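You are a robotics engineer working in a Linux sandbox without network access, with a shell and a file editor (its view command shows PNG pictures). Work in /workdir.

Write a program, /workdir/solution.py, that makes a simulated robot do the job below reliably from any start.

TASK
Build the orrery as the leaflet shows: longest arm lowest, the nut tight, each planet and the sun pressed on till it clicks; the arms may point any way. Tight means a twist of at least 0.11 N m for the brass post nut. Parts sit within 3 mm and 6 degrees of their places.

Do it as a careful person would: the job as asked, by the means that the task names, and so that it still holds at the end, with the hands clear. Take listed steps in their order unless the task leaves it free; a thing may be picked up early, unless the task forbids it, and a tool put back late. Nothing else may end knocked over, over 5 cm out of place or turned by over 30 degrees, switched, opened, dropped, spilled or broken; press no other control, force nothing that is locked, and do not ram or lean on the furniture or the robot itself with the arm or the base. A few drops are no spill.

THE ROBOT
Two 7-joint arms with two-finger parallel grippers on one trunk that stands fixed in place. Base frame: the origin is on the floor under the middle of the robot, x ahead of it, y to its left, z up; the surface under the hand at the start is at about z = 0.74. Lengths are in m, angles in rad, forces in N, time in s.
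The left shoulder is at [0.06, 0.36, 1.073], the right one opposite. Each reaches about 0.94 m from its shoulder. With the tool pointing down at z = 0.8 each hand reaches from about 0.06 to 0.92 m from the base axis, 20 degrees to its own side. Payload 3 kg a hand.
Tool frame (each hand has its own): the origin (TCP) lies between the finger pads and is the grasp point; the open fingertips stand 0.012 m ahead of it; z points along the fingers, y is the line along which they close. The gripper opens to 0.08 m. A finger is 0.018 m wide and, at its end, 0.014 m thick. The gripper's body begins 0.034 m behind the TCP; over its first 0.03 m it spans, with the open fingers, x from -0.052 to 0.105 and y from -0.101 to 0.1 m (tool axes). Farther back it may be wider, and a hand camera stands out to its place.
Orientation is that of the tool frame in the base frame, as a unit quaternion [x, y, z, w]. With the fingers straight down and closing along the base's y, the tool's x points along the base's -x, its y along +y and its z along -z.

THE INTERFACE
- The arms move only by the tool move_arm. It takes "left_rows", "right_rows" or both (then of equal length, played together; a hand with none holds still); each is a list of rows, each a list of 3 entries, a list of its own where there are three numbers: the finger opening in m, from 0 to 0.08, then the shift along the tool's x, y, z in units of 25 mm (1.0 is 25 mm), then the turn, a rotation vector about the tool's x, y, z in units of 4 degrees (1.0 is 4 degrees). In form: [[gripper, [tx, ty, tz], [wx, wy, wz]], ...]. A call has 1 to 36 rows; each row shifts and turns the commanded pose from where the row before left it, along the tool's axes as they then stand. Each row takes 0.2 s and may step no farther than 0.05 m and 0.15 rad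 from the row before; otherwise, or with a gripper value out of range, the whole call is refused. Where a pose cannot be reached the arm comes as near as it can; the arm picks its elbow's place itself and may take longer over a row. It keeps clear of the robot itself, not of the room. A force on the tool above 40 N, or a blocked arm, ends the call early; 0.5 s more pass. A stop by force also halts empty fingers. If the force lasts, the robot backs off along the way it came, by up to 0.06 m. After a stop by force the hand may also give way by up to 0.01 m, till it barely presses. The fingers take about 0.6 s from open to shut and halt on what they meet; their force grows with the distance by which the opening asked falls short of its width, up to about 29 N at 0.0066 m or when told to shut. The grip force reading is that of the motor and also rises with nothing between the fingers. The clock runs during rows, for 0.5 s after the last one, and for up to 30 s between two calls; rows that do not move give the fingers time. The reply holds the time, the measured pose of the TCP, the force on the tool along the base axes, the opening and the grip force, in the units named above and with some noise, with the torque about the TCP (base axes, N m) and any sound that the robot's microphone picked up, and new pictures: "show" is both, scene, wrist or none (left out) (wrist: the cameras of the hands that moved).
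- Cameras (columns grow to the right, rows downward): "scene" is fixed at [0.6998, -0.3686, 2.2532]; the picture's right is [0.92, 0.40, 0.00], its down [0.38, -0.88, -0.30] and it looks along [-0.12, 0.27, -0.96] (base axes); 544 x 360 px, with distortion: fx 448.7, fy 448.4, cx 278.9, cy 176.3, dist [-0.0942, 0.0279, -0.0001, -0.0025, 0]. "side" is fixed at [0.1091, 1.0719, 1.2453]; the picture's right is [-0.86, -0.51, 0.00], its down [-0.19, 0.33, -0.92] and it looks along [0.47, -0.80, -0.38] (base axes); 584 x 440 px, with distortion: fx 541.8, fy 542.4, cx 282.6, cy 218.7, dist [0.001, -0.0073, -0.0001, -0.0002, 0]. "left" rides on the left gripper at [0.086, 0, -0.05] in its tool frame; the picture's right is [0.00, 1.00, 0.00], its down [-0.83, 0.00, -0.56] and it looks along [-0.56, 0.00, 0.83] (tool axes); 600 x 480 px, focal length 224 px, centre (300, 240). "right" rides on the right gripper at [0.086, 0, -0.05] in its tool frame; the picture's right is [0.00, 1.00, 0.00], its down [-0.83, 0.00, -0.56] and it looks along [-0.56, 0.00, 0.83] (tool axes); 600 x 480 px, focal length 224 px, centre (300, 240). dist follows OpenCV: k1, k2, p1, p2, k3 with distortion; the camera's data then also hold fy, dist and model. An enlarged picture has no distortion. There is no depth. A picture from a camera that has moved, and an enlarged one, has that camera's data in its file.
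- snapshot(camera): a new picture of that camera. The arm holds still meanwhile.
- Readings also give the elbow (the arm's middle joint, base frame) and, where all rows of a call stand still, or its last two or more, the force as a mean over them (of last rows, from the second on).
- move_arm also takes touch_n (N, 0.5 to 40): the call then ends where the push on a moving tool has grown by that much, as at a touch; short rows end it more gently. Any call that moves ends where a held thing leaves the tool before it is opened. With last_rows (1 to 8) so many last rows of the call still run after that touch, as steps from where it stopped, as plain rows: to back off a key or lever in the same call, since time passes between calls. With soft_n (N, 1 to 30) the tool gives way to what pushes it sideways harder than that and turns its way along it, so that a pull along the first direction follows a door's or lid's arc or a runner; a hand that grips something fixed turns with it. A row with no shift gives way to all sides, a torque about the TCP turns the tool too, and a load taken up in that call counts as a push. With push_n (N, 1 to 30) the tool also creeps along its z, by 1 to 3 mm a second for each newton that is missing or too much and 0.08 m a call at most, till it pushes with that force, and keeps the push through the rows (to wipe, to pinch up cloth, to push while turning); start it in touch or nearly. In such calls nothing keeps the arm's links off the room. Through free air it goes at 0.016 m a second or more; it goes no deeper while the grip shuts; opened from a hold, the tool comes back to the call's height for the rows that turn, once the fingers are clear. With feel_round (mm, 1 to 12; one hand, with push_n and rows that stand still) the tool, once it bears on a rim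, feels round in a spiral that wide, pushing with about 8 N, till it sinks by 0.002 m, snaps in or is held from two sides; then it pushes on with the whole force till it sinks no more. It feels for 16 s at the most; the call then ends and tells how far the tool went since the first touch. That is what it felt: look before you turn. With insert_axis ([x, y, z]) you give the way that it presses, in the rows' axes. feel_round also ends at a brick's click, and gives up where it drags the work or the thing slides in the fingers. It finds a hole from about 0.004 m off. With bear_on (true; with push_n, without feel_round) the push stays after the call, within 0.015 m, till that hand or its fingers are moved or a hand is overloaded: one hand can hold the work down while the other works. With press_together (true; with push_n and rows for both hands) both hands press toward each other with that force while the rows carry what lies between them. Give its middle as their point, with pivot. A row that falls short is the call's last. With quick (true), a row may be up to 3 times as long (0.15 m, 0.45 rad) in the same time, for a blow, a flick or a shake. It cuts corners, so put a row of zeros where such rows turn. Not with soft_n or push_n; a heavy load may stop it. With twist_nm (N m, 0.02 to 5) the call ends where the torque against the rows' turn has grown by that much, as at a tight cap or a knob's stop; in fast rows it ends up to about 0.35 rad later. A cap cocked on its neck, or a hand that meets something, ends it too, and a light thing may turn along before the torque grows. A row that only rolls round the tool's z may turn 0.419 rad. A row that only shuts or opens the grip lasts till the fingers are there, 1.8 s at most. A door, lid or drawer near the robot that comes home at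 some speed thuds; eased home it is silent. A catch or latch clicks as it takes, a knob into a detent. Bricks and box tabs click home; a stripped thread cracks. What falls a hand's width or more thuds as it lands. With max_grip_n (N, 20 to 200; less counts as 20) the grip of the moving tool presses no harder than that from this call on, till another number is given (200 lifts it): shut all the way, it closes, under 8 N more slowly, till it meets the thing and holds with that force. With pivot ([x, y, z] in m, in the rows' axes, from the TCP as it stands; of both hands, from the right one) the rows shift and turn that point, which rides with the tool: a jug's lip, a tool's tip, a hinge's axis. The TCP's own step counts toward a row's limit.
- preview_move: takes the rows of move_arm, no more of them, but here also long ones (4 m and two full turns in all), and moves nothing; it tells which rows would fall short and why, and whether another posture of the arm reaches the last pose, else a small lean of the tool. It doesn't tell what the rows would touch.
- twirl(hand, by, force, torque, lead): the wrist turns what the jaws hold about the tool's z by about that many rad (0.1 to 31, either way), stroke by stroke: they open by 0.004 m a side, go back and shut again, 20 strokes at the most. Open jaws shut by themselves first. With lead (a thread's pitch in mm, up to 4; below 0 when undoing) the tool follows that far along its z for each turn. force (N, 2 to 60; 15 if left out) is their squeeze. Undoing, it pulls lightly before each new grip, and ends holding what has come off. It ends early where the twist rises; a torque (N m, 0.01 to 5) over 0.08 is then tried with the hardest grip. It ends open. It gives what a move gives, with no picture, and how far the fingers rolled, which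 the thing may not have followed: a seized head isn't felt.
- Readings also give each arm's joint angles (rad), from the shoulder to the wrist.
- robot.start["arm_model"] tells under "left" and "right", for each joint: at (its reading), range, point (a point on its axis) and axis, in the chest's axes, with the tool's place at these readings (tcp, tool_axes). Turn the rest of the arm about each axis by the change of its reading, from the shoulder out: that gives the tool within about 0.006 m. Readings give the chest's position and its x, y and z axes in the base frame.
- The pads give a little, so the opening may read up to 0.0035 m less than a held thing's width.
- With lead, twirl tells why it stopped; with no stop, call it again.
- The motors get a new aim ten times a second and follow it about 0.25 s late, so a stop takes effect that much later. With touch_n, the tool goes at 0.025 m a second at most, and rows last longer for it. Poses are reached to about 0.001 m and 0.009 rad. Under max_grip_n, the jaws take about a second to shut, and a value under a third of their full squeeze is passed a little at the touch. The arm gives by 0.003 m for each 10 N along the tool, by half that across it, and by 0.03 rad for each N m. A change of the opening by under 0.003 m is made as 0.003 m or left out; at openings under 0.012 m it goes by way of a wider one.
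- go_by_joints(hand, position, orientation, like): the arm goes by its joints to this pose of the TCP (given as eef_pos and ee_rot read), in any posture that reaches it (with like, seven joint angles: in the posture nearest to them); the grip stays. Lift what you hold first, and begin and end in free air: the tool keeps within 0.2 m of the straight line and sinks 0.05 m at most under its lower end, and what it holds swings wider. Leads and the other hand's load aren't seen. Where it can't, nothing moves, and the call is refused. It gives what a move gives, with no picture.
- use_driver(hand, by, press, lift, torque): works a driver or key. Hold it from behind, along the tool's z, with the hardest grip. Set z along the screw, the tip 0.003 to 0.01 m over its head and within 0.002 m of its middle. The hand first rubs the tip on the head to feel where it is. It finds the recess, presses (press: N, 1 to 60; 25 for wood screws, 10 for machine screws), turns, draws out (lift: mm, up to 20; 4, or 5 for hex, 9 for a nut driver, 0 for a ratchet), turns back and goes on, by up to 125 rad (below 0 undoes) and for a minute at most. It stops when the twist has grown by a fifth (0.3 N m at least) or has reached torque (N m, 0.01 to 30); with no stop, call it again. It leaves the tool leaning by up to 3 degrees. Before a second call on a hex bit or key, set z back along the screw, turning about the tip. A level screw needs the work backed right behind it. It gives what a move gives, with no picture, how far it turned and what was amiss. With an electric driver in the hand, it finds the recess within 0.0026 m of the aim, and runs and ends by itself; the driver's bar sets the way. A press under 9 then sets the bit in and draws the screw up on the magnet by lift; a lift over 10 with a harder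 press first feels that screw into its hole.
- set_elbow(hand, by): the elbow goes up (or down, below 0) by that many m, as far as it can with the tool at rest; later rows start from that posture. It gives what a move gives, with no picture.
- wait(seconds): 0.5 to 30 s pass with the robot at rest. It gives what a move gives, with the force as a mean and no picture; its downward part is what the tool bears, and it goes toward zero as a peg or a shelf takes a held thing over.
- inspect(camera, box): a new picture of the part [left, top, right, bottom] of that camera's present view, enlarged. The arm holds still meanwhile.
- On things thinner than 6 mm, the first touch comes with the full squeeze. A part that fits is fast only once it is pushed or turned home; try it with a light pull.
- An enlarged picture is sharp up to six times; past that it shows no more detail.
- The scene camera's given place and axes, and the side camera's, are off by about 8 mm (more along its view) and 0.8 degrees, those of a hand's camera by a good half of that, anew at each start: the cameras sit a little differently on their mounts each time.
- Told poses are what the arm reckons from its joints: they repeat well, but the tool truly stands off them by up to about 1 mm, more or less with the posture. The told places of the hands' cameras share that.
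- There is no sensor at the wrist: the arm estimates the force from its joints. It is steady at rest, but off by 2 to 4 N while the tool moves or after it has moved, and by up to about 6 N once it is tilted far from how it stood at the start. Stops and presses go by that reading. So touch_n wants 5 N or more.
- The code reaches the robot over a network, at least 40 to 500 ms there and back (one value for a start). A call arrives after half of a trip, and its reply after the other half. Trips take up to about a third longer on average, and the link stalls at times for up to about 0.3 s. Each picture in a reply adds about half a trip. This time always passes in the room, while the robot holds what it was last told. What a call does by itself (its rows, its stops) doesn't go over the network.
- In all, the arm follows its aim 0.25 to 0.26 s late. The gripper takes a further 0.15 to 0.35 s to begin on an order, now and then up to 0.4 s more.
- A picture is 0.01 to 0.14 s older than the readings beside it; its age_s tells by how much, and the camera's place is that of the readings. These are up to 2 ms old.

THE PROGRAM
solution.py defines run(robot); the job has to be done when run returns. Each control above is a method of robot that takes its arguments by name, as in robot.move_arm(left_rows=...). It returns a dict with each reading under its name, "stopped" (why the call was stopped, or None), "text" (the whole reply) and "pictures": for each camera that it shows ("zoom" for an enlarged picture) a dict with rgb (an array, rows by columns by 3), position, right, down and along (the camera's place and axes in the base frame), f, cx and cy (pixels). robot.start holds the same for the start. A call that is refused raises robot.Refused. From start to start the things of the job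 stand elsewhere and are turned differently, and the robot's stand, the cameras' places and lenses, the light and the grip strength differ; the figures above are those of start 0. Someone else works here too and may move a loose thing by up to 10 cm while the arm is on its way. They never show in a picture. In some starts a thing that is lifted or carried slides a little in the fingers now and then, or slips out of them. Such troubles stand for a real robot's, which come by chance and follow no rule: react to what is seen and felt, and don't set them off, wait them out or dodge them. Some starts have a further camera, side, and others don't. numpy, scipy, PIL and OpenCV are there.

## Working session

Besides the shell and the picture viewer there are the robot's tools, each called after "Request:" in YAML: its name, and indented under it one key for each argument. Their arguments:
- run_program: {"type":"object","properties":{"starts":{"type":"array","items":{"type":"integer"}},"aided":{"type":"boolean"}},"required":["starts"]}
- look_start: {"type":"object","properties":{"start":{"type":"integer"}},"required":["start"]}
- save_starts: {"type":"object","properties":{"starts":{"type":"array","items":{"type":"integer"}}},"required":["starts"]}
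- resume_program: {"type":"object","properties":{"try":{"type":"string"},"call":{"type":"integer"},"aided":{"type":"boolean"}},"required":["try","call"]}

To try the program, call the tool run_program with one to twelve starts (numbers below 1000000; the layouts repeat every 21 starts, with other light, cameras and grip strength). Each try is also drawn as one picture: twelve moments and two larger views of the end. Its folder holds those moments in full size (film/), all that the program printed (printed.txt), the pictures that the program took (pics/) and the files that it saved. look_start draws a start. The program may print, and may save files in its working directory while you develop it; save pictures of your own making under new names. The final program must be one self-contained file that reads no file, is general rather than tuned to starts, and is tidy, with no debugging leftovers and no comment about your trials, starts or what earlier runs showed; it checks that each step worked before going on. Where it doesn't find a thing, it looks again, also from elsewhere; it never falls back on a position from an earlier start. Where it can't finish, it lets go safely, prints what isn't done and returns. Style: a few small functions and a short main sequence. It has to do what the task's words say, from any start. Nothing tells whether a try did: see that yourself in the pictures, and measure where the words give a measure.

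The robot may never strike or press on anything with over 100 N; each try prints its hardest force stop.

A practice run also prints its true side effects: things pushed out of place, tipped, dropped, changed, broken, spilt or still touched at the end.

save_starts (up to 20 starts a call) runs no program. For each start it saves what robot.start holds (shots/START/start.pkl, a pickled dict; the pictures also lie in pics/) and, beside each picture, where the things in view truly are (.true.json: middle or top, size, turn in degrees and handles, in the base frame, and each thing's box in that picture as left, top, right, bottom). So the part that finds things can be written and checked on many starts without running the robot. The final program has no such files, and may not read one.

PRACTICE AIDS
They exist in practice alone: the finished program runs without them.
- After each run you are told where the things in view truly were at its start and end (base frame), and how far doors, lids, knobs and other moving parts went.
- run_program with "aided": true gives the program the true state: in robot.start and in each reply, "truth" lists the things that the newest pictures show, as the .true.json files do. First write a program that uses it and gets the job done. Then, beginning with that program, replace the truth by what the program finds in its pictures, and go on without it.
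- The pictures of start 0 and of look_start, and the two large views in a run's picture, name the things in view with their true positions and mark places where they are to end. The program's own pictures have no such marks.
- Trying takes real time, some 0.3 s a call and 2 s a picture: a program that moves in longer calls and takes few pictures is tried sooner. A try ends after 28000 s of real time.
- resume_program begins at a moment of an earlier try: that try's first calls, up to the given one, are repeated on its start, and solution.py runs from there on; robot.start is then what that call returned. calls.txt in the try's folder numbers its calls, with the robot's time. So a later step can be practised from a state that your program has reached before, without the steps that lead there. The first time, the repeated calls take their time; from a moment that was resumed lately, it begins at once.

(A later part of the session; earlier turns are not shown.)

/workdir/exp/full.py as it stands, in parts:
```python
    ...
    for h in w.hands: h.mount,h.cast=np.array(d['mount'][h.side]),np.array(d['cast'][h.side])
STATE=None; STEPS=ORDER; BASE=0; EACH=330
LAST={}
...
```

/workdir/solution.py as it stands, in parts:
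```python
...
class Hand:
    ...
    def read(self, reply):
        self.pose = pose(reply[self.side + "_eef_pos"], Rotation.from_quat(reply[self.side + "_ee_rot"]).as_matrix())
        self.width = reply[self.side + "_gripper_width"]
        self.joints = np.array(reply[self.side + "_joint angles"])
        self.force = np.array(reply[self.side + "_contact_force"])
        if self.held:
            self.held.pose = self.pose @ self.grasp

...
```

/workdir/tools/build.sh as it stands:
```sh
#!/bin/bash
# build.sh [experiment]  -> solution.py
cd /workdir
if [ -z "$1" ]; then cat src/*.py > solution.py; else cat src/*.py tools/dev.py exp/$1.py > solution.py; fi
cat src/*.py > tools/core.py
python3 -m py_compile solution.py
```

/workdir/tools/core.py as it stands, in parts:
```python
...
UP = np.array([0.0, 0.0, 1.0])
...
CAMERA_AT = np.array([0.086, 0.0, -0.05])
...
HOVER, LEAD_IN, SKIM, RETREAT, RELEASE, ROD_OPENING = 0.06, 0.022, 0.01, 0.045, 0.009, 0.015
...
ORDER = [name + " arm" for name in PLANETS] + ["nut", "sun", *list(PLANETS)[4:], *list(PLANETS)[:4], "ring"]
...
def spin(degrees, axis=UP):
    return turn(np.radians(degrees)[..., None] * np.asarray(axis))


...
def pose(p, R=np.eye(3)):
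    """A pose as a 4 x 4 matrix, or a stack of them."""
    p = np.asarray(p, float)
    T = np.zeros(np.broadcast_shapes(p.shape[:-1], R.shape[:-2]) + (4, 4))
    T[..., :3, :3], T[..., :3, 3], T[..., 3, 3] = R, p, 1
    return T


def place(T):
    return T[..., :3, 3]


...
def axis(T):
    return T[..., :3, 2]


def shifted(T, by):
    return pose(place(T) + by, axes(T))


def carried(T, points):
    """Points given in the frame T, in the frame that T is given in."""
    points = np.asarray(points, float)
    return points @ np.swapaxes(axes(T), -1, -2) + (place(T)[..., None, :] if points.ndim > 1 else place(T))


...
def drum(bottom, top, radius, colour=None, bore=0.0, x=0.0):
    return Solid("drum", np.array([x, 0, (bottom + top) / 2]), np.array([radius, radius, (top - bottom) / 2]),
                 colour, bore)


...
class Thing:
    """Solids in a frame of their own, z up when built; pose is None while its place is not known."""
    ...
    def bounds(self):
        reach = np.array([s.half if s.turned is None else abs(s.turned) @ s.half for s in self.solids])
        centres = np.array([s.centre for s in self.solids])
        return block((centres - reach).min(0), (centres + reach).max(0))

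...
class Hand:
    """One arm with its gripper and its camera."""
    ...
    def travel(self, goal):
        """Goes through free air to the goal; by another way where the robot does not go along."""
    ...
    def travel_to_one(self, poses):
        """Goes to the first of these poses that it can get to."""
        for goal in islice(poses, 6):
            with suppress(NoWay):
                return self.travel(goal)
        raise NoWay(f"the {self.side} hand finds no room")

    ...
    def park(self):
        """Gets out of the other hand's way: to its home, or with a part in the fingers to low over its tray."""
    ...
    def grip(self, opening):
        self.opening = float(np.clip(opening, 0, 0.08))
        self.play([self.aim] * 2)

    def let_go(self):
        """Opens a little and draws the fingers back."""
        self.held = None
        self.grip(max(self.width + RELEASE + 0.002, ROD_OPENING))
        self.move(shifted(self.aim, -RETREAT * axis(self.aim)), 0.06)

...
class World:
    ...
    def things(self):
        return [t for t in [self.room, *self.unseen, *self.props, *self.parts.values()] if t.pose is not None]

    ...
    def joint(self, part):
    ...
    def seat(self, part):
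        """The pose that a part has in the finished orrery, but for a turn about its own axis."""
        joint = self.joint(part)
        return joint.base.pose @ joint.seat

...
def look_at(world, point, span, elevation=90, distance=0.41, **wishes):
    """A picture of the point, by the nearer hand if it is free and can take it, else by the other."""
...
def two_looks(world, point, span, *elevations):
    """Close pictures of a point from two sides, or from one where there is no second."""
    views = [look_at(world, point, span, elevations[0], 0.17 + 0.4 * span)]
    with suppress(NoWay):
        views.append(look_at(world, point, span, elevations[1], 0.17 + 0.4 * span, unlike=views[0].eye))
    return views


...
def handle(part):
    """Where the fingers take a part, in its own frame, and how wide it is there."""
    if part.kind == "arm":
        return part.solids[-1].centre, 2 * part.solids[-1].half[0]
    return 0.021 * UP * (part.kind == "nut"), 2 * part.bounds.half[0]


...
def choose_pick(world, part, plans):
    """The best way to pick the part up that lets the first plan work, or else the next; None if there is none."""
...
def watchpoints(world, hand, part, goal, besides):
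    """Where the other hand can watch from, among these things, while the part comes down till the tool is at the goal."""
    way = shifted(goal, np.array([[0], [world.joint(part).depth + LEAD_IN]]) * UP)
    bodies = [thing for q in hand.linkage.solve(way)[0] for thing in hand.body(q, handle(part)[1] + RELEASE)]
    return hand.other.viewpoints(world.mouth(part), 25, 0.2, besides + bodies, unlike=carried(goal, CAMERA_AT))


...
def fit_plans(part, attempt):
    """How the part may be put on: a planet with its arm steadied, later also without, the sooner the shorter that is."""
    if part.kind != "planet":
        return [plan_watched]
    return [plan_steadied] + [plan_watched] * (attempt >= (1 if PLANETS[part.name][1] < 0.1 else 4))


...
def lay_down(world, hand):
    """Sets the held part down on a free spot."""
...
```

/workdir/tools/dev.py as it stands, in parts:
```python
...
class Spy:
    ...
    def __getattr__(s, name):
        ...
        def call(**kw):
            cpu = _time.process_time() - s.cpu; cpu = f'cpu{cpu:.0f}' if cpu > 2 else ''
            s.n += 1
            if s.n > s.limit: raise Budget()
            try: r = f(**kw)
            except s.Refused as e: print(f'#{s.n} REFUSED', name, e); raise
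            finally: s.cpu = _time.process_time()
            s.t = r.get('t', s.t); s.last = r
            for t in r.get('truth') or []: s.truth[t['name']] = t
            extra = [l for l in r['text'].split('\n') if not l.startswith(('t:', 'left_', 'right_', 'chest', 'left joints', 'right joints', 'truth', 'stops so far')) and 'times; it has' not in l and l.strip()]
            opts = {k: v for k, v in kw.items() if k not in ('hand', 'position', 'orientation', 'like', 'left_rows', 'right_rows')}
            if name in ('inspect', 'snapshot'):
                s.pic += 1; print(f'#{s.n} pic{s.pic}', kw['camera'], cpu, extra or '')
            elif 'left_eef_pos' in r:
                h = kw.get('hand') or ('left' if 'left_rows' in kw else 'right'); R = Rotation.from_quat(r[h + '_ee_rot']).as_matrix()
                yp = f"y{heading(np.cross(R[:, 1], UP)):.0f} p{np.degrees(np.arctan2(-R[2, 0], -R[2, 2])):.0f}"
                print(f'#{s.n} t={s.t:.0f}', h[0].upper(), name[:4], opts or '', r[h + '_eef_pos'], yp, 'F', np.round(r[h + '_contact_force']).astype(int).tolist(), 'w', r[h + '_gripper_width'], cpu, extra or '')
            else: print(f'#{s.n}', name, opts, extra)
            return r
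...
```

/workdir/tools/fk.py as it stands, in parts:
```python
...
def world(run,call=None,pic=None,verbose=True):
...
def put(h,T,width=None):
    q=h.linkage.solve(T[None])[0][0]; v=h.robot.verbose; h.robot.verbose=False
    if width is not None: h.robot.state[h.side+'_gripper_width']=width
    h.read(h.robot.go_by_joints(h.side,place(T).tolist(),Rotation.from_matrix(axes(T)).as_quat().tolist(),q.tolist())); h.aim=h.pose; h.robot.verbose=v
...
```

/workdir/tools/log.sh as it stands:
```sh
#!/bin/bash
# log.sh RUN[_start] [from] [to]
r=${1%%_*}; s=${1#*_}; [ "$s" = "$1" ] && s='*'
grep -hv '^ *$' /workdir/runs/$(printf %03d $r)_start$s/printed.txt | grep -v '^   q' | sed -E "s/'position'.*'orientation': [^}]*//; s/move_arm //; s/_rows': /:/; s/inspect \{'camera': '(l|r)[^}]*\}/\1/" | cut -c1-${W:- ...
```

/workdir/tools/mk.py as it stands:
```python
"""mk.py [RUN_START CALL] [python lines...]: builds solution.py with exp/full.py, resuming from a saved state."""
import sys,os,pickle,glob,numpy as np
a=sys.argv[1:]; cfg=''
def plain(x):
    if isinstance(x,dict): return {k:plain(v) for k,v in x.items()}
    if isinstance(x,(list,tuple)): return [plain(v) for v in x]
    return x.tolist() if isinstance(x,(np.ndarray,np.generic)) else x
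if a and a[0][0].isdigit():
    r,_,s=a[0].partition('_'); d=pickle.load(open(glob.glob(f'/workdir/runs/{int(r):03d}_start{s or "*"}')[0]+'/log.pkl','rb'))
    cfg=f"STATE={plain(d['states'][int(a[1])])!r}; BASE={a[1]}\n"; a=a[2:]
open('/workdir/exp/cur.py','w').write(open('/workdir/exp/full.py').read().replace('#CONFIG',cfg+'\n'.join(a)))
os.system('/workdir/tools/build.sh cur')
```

```bash
cd /workdir; cat tools/fk.py tools/fake.py; cat src/40_calib.py
```

```text
"""offline world from a saved state with the Fake robot: w=world('49_1',925)"""
from fake import *
import glob
def world(run,call=None,pic=None,verbose=True):
    r,_,s=run.partition('_'); d=pickle.load(open(glob.glob(f'/workdir/runs/{int(r):03d}_start{s}')[0]+'/log.pkl','rb'))
    st=d['states'][call] if call else d['looks'][pic or max(d['looks'])]['state']
    w=World(Fake(int(s)%21,verbose))
    for n,(T,f) in st['parts'].items(): w.parts[n].pose=None if T is None else np.array(T); w.parts[n].fitted=f
    for p,T in zip(w.props,st['props']): p.pose=None if T is None else np.array(T)
    w.corner=np.array(st['corner']); w.room=make_room(*w.corner[:2]); w.unseen=[]; w.d=d
    for h in w.hands: put(h,h.home)
    return w
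def put(h,T,width=None):
    q=h.linkage.solve(T[None])[0][0]; v=h.robot.verbose; h.robot.verbose=False
    if width is not None: h.robot.state[h.side+'_gripper_width']=width
    h.read(h.robot.go_by_joints(h.side,place(T).tolist(),Rotation.from_matrix(axes(T)).as_quat().tolist(),q.tolist())); h.aim=h.pose; h.robot.verbose=v
def at_pic(run,k,verbose=False):
    """the world as it was at picture k, with both arms' postures and loads"""
    w=world(run,pic=k,verbose=verbose); e=w.d['looks'][k]; h=getattr(w,e['side'])
    for g,(q,width) in ((h,e['own']),(h.other,e['other'])):
        T=g.linkage.forward(q[None])[2][0]; g.robot.state[g.side+'_gripper_width']=width; v=g.robot.verbose; g.robot.verbose=False
        g.read(g.robot.go_by_joints(g.side,place(T).tolist(),Rotation.from_matrix(axes(T)).as_quat().tolist(),q.tolist())); g.aim=g.pose; g.opening=width; g.robot.verbose=v
    for side,name,grasp in e['held']:
        g=getattr(w,side); g.held,g.grasp=w.parts[name],grasp; g.held.pose=g.pose@grasp
    return w
def yp(T): R=axes(T); return f"{np.round(place(T),3)} y{heading(np.cross(R[:, 1], UP)):.0f} p{np.degrees(np.arctan2(-R[2, 0], -R[2, 2])):.0f}"
"""A stand-in robot that only moves (no physics, no pictures), for trying the planner offline."""
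import sys,pickle,time,json; sys.path.insert(0,'/workdir/tools')
from core import *
np.set_printoptions(precision=3,suppress=True,linewidth=170)
class Fake:
    class Refused(Exception): pass
    def __init__(s,n,verbose=False):
        s.start=pickle.load(open(f'/workdir/shots/{n}/start.pkl','rb')); s.state={k:v for k,v in s.start.items() if k!='pictures'}; s.verbose=verbose; s.n=0
        s.link={k:Linkage(s.start,k) for k in ('left','right')}
    def go_by_joints(s,hand,position,orientation,like):
        s.n+=1; s.state.update({hand+'_eef_pos':position,hand+'_ee_rot':orientation,hand+'_joint angles':like,'stopped':None,'text':''})
        R=Rotation.from_quat(orientation).as_matrix()
        if s.verbose: print('  ',hand,np.array(position),f"y{heading(np.cross(R[:, 1], UP)):.0f} p{np.degrees(np.arctan2(-R[2, 0], -R[2, 2])):.0f}",np.round(like,1))
        return dict(s.state)
    def move_arm(s,left_rows=None,right_rows=None,**kw):
        side='left' if left_rows else 'right'; T=pose(s.state[side+'_eef_pos'],Rotation.from_quat(s.state[side+'_ee_rot']).as_matrix())
        for g,t,r in left_rows or right_rows:
            assert norm(t)*.025<=.05 and norm(r)*np.radians(4)<=.15
            T=T@pose(np.array(t)*.025,turn(np.array(r)*np.radians(4)))
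        s.state[side+'_gripper_width']=max(g,getattr(s,'thing',0)); v=s.verbose
        return s.go_by_joints(side,place(T).tolist(),Rotation.from_matrix(axes(T)).as_quat().tolist(),s.link[side].solve(T[None])[0][0].tolist())
# ---------------------------------------------------------------- the cameras' mounts

def dial_rings(view, centre):
    return [(view, circle(centre, UP, radius), 1) for radius in DIAL_RINGS]


def find_dial(view, guess, reach):
    """The dial's middle as one picture shows it within reach of the guess, and how well its gold rings match."""
    glow, best = view.tone[..., :2].sum(-1), guess
    glow = np.minimum(soften(glow, 0.0011 * view.scale) - soften(glow, 0.003 * view.scale), 0.7)
    for across in (np.arange(-reach, reach, 0.002), np.arange(-0.008, 0.0081, 0.001)):
        rings = np.concatenate([curve for _, curve, _ in dial_rings(view, best)])[::2]
        layers = [np.column_stack(grid(across, across, [up])) for up in np.arange(-0.012, 0.0121, 0.004)]
        scores = [sample(glow, view.pixel(rings + shifts[:, None])).mean(1) for shifts in layers]
        best = best + np.concatenate(layers)[np.argmax(scores)]
    centre, match = fit_edges(lambda x: dial_rings(view, x), best, 0.003, (4, 3, 2), 2)
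    return centre, match * view.inside(view.pixel(rings)).mean()


def pad_edges(view, width):
    """The edges of the finger pads that the hand's own camera sees."""
    x, back, tip, edges = 0.0086, -0.0054, 0.0099, []
    for side in (1, -1):
        near, far, rim = side * (width / 2 + np.array([0.002, 0.0075, 0.0092]))
        edges += [([x, rim, back + 0.001], [x, rim, tip - 0.001]), ([x, near, tip], [x, far, tip]),
                  ([-x, near, back], [-x, far, back])]
    return [(view, carried(view.tool, np.linspace(*ends, 16)), 1) for ends in edges]


def calibrate(hand, stand):
    """Finds how the hand's camera sits on its mount, from the dial and from its own fingers."""
    dial, seen, fingers = carried(stand.pose, DIAL_HEIGHT * UP), [], []
    hand.mount = np.zeros(6)
    hand.other.park()
    for yaw, elevation in ((60, 70), (0, 60), (-60, 45), (-110, 70), (-165, 80), (-30, 80), (-90, 55), (30, 55)):
        if len(seen) < 5:
            hand.face(dial, elevation, 0.29, yaw=yaw * hand.sign)
            view = hand.look(dial, 0.24)
            centre, match = find_dial(view, dial, 0.04)
            if match > 0.6:
                seen.append((view, centre))
    if len(seen) < 4:
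        raise Failed("the stand's dial is not in view")
    for opening in (0.02, 0.07):
        hand.grip(opening)
        fingers.append((hand.look(place(hand.pose), opening + 0.05), hand.width))

    def rings(x):
        return [ring for view, _ in seen for ring in dial_rings(view.remount(x[:6]), x[6:])]

    def rings_and_pads(x):
        return rings(x) + [edge for view, width in fingers for edge in pad_edges(view.remount(x[:6]), width)]

    equations = np.vstack([np.hstack([-axes(view.told), np.eye(3)[:, :2]]) for view, _ in seen])
    x = np.linalg.lstsq(equations, np.concatenate([centre - dial[2] * UP for _, centre in seen]), rcond=None)[0]
    spread = np.array([0.005] * 3 + [0.01] * 3 + [0.003] * 2 + [0.0003])
    x, _ = fit_edges(rings, [*x[:3], 0, 0, 0, *x[3:], dial[2]], spread, (6, 4, 3), 2 * len(seen))
    x, match = fit_edges(rings_and_pads, x, spread, (16, 10, 6, 3, 2), 2 * len(seen))
    if match < 0.7:
        raise Failed(f"the {hand.side} camera could not be calibrated")
    hand.mount, stand.pose = x[:6], pose([*x[6:8], TABLE_Z])
```

```bash
cd /workdir; cat > tools/dry.py <<'E'
"""dry.py RUN... : plans and travels each step of a finished run with the Fake robot (no pictures)"""
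from fk import *
import core
def dry(run):
    w0=world(run,pic=None,verbose=False); states=w0.d['states']; out=[]
    for call in sorted(states):
        w=world(run,call,verbose=False); part=next((w.parts[n] for n in ORDER if not w.parts[n].fitted),None)
        if part is None or part.pose is None: continue
        t=time.process_time(); stage='pick'; n0=w.robot.n
        try:
            plans=fit_plans(part,0); ch=choose_pick(w,part,plans+[plan_rest])
            if not ch: out.append(part.name+':NOPICK'); continue
            h,T,op=ch; h.grip(op); h.travel(shifted(T,HOVER*UP)); put(h,T,handle(part)[1]); h.held,h.grasp=part,inv(T)@part.pose; put(h,shifted(T,HOVER*UP))
            if part.kind=='sun': h.grasp=pose(place(h.grasp),spin(180,[1,0,0])@spin(20,[0,1,0]))
            stage='plan'; plan=plans[0](w,h,part,h.grasp)
            if not plan:
                out.append(part.name+':relay'); stage='rest'; lay_down(w,h); continue
            goal,hold=plan; above=shifted(goal,(w.joint(part).depth+LEAD_IN)*UP)
            if hold is None:
                stage='above'; h.other.park(); h.travel(above); stage='watch'; h.other.travel_to_one(watchpoints(w,h,part,goal,w.things()))
            else:
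                stage='park'; h.park(); stage='rod'; h.other.grip(ROD_OPENING); h.other.travel(shifted(hold,-RETREAT*axis(hold))); stage='above'; h.travel(above)
            put(h,goal); h.let_go(); stage='review'
            w.unseen=[Thing("unseen","unseen",[drum(-1,0.17,0.33)],w.stand.pose)]
            core.Hand.look=lambda s,p,span: type('V',(),dict(eye=carried(s.pose,CAMERA_AT)))
            look_at(w,carried(w.stand.pose,0.1*UP),0.54,90,0.3); w.unseen=[]; stage='two'
            v=two_looks(w,carried(w.seat(part),part.bounds.centre),2*norm(part.bounds.half)+0.06,25,35)
            out.append(f"{part.name[:3]}{'A'*(part.kind=='arm')} {w.robot.n-n0}c{'' if len(v)==2 else ' ONEVIEW'}")
        except Failed as e: out.append(f'{part.name}:FAIL@{stage} {e}')
    print(run,' | '.join(out),flush=True)
for run in sys.argv[1:]: dry(run)
E
cd tools; export OMP_NUM_THREADS=1; (timeout 560 python3 dry.py 56_14 56_16 56_10 > /tmp/s1.txt 2>&1 &) ; timeout 560 python3 dry.py 56_42 56_45 56_17 > /tmp/s2.txt 2>&1; sleep 5; cat /tmp/s1.txt /tmp/s2.txt
```

```text
56_14 nepA 24c | uraA 24c | satA 21c | jupA 23c | marA 21c | earA 28c | venA 29c | merA 31c | nut 27c | sun 22c | mar 27c | ear 26c | ven 32c | mercury:relay | nep 26c | ura 28c | saturn:relay | jup 31c | rin 23c
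56_16 nepA 24c | uraA 24c | satA 18c | jupA 30c | marA 21c | earA 24c | venA 25c | merA 29c | nut 22c | sun 22c | mar 31c | ear 29c | ven 31c | mercury:relay | nep 33c | ura 26c | sat 29c | jup 34c | rin 20c
56_10 nepA 24c | uraA 27c | satA 20c | jupA 23c | marA 22c | earA 25c | venA 25c | merA 26c | nut:relay | sun 23c | mar 29c | earth:relay | ven 28c | mercury:relay | nep 32c | ura 27c | sat 30c | jup 30c | rin 20c
56_42 nepA 20c | uraA 25c | satA 22c | jupA 18c | marA 19c | earA 25c | venA 24c | merA 25c | nut 21c | sun 25c | mar 29c | ear 20c | ven 30c | mercury:relay | nep 26c | ura 26c | sat 31c | jup 22c | rin 27c
56_45 nepA 31c | uraA 25c | satA 22c | jupA 24c | marA 22c | earA 25c | venA 27c | merA 25c | nut 21c | sun 24c | mar 35c | earth:relay | ven 27c | mercury:relay | nep 27c | ura 33c | sat 33c | jup 26c | rin 18c
56_17 nepA 21c | uraA 25c | satA 17c | jupA 20c | marA 20c | earA 24c | venA 24c | merA 27c | nut 20c | sun 22c | mar 32c | ear 23c | ven 26c | mercury:relay | neptune:relay | ura 22c | sat 27c | jup 22c | rin 20c
```

```bash
cd /workdir; cat tools/story.sh; for s in 10 11 14 15 16 17 18 42 45; do echo "== $s: $(awk '/^STEP mercury at/,/^STEP neptune at/' runs/056_start$s/printed.txt | grep -E '^(close|LAID|SOLO|Trying|seated|NUDGED)|snap' | cut -c1-60 | sed 's/#[0-9]* t=.*/SNAP/' | tr '\n' ';')"; done
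```

```text
#!/bin/bash
# story.sh RUN_START : steps, setbacks, sounds and stops only
W=360 /workdir/tools/log.sh $1 | sed -E "s/\['stops so far[^]]*\]//; s/, 'stops so far[^']*'//" | grep -v " twir " | grep "^STEP\|^Trying\|^SOLO\|^NUDGED\|^LAID\|^STOCK\|^FAILED\|^CRASH\|^DONE\|^RSS\|heard\|stopped\|REFUSED" | grep -v "heard: snap'" | sed -E "s/^#([0-9]+).* ([LR]) (go_b|move|twir).*\[.(heard: [a-z, ]*|stopped).*/@\1\2 \4/; s/^STEP (.*) at call /|\1 /; s/Trying again: /!/; s/heard: //; s/^#([0-9]+) REFUSED.*/@\1 refused/; s/ the / /g; s/!the /!/; s/ in fingers//" | uniq -c | sed -E 's/^ *1 //; s/^ *([0-9]+) /\1x /' | tr '\n' ' '; echo
== 10: close mercury True 0.74 [0.642 0.531 0.747] 72;LAID;close mercury True 0.71 [ 0.626 -0.225  0.757] 70;SNAP;seated -0.0002 [-0.1 -0.1 -0.2] 0.7 w0.89;
== 11: close mercury True 0.74 [0.604 0.5   0.757] 70;LAID;close mercury True 0.72 [ 0.562 -0.124  0.757] 70;SNAP;seated -0.0004 [ 0.1 -0.1 -0.4] 1.0 w0.83;
== 14: close mercury True 0.66 [0.905 0.454 0.748] 74;LAID;close mercury True 0.68 [ 0.657 -0.124  0.757] 71;SNAP;seated -0.0004 [-0.3  0.1 -0.4] 0.3 w0.80;
== 15: close mercury True 0.72 [0.455 0.176 0.747] 72;Trying again: the right hand finds no clear way to [0.455 0.;close mercury True 0.72 [0.455 0.176 0.747] 71;Trying again: the right hand finds no clear way to [0.455 0.;close mercury True 0.72 [0.455 0.176 0.747] 71;Trying again: the right hand finds no clear way to [0.455 0.;close mercury True 0.72 [0.455 0.176 0.747] 71;Trying again: the right hand finds no clear way to [0.455 0.;close mercury True 0.74 [0.455 0.176 0.747] 71;Trying again: the mercury has turned too far in the fingers.;LAID;close mercury True 0.69 [ 0.703 -0.132  0.748] 75;SOLO;SNAP;seated -0.0002 [ 0.2  0.  -0.2] 2.0 w0.86;
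== 16: close mercury True 0.70 [0.825 0.286 0.748] 72;LAID;close mercury True 0.76 [0.653 0.287 0.756] 71;SOLO;SNAP;seated -0.0002 [-0.3 -0.  -0.2] 1.2 w0.87;
== 17: close mercury True 0.71 [0.597 0.378 0.757] 68;LAID;close mercury True 0.70 [ 0.457 -0.034  0.748] 76;SNAP;seated 0.0009 [ 0.  -0.1  0.9] 2.5 w0.88;
== 18: close mercury True 0.71 [0.464 0.281 0.747] 73;LAID;close mercury True 0.76 [ 0.487 -0.123  0.757] 72;SNAP;seated 0.0003 [0.1 0.3 0.3] 0.5 w0.88;
== 42: close mercury True 0.70 [0.693 0.354 0.747] 72;LAID;close mercury True 0.72 [ 0.515 -0.124  0.756] 72;SNAP;seated 0.0001 [-0.5 -0.7  0.1] 3.2 w0.79;
== 45: close mercury True 0.66 [0.452 0.549 0.748] 69;LAID;close mercury True 0.75 [ 0.565 -0.176  0.757] 72;SOLO;SNAP;seated 0.0004 [ 0.2 -0.3  0.4] 1.5 w0.91;
```

```bash
cd /workdir; sed -i 's/EACH=330/EACH=480/' exp/full.py; python3 - <<'E'
s=open('/workdir/tools/dev.py').read()
s=s.replace("except s.Refused as e: print(f'#{s.n} REFUSED', name, e); raise","except s.Refused as e: print(f'#{s.n} REFUSED', name, e, np.round(kw.get('position', 0), 3), np.round(kw.get('like', 0), 2)); raise")
open('/workdir/tools/dev.py','w').write(s)
E
python3 tools/mk.py; rm -rf /tmp/src_061; cp -r src /tmp/src_061; wc -l solution.py
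```

```text
2138 solution.py
```

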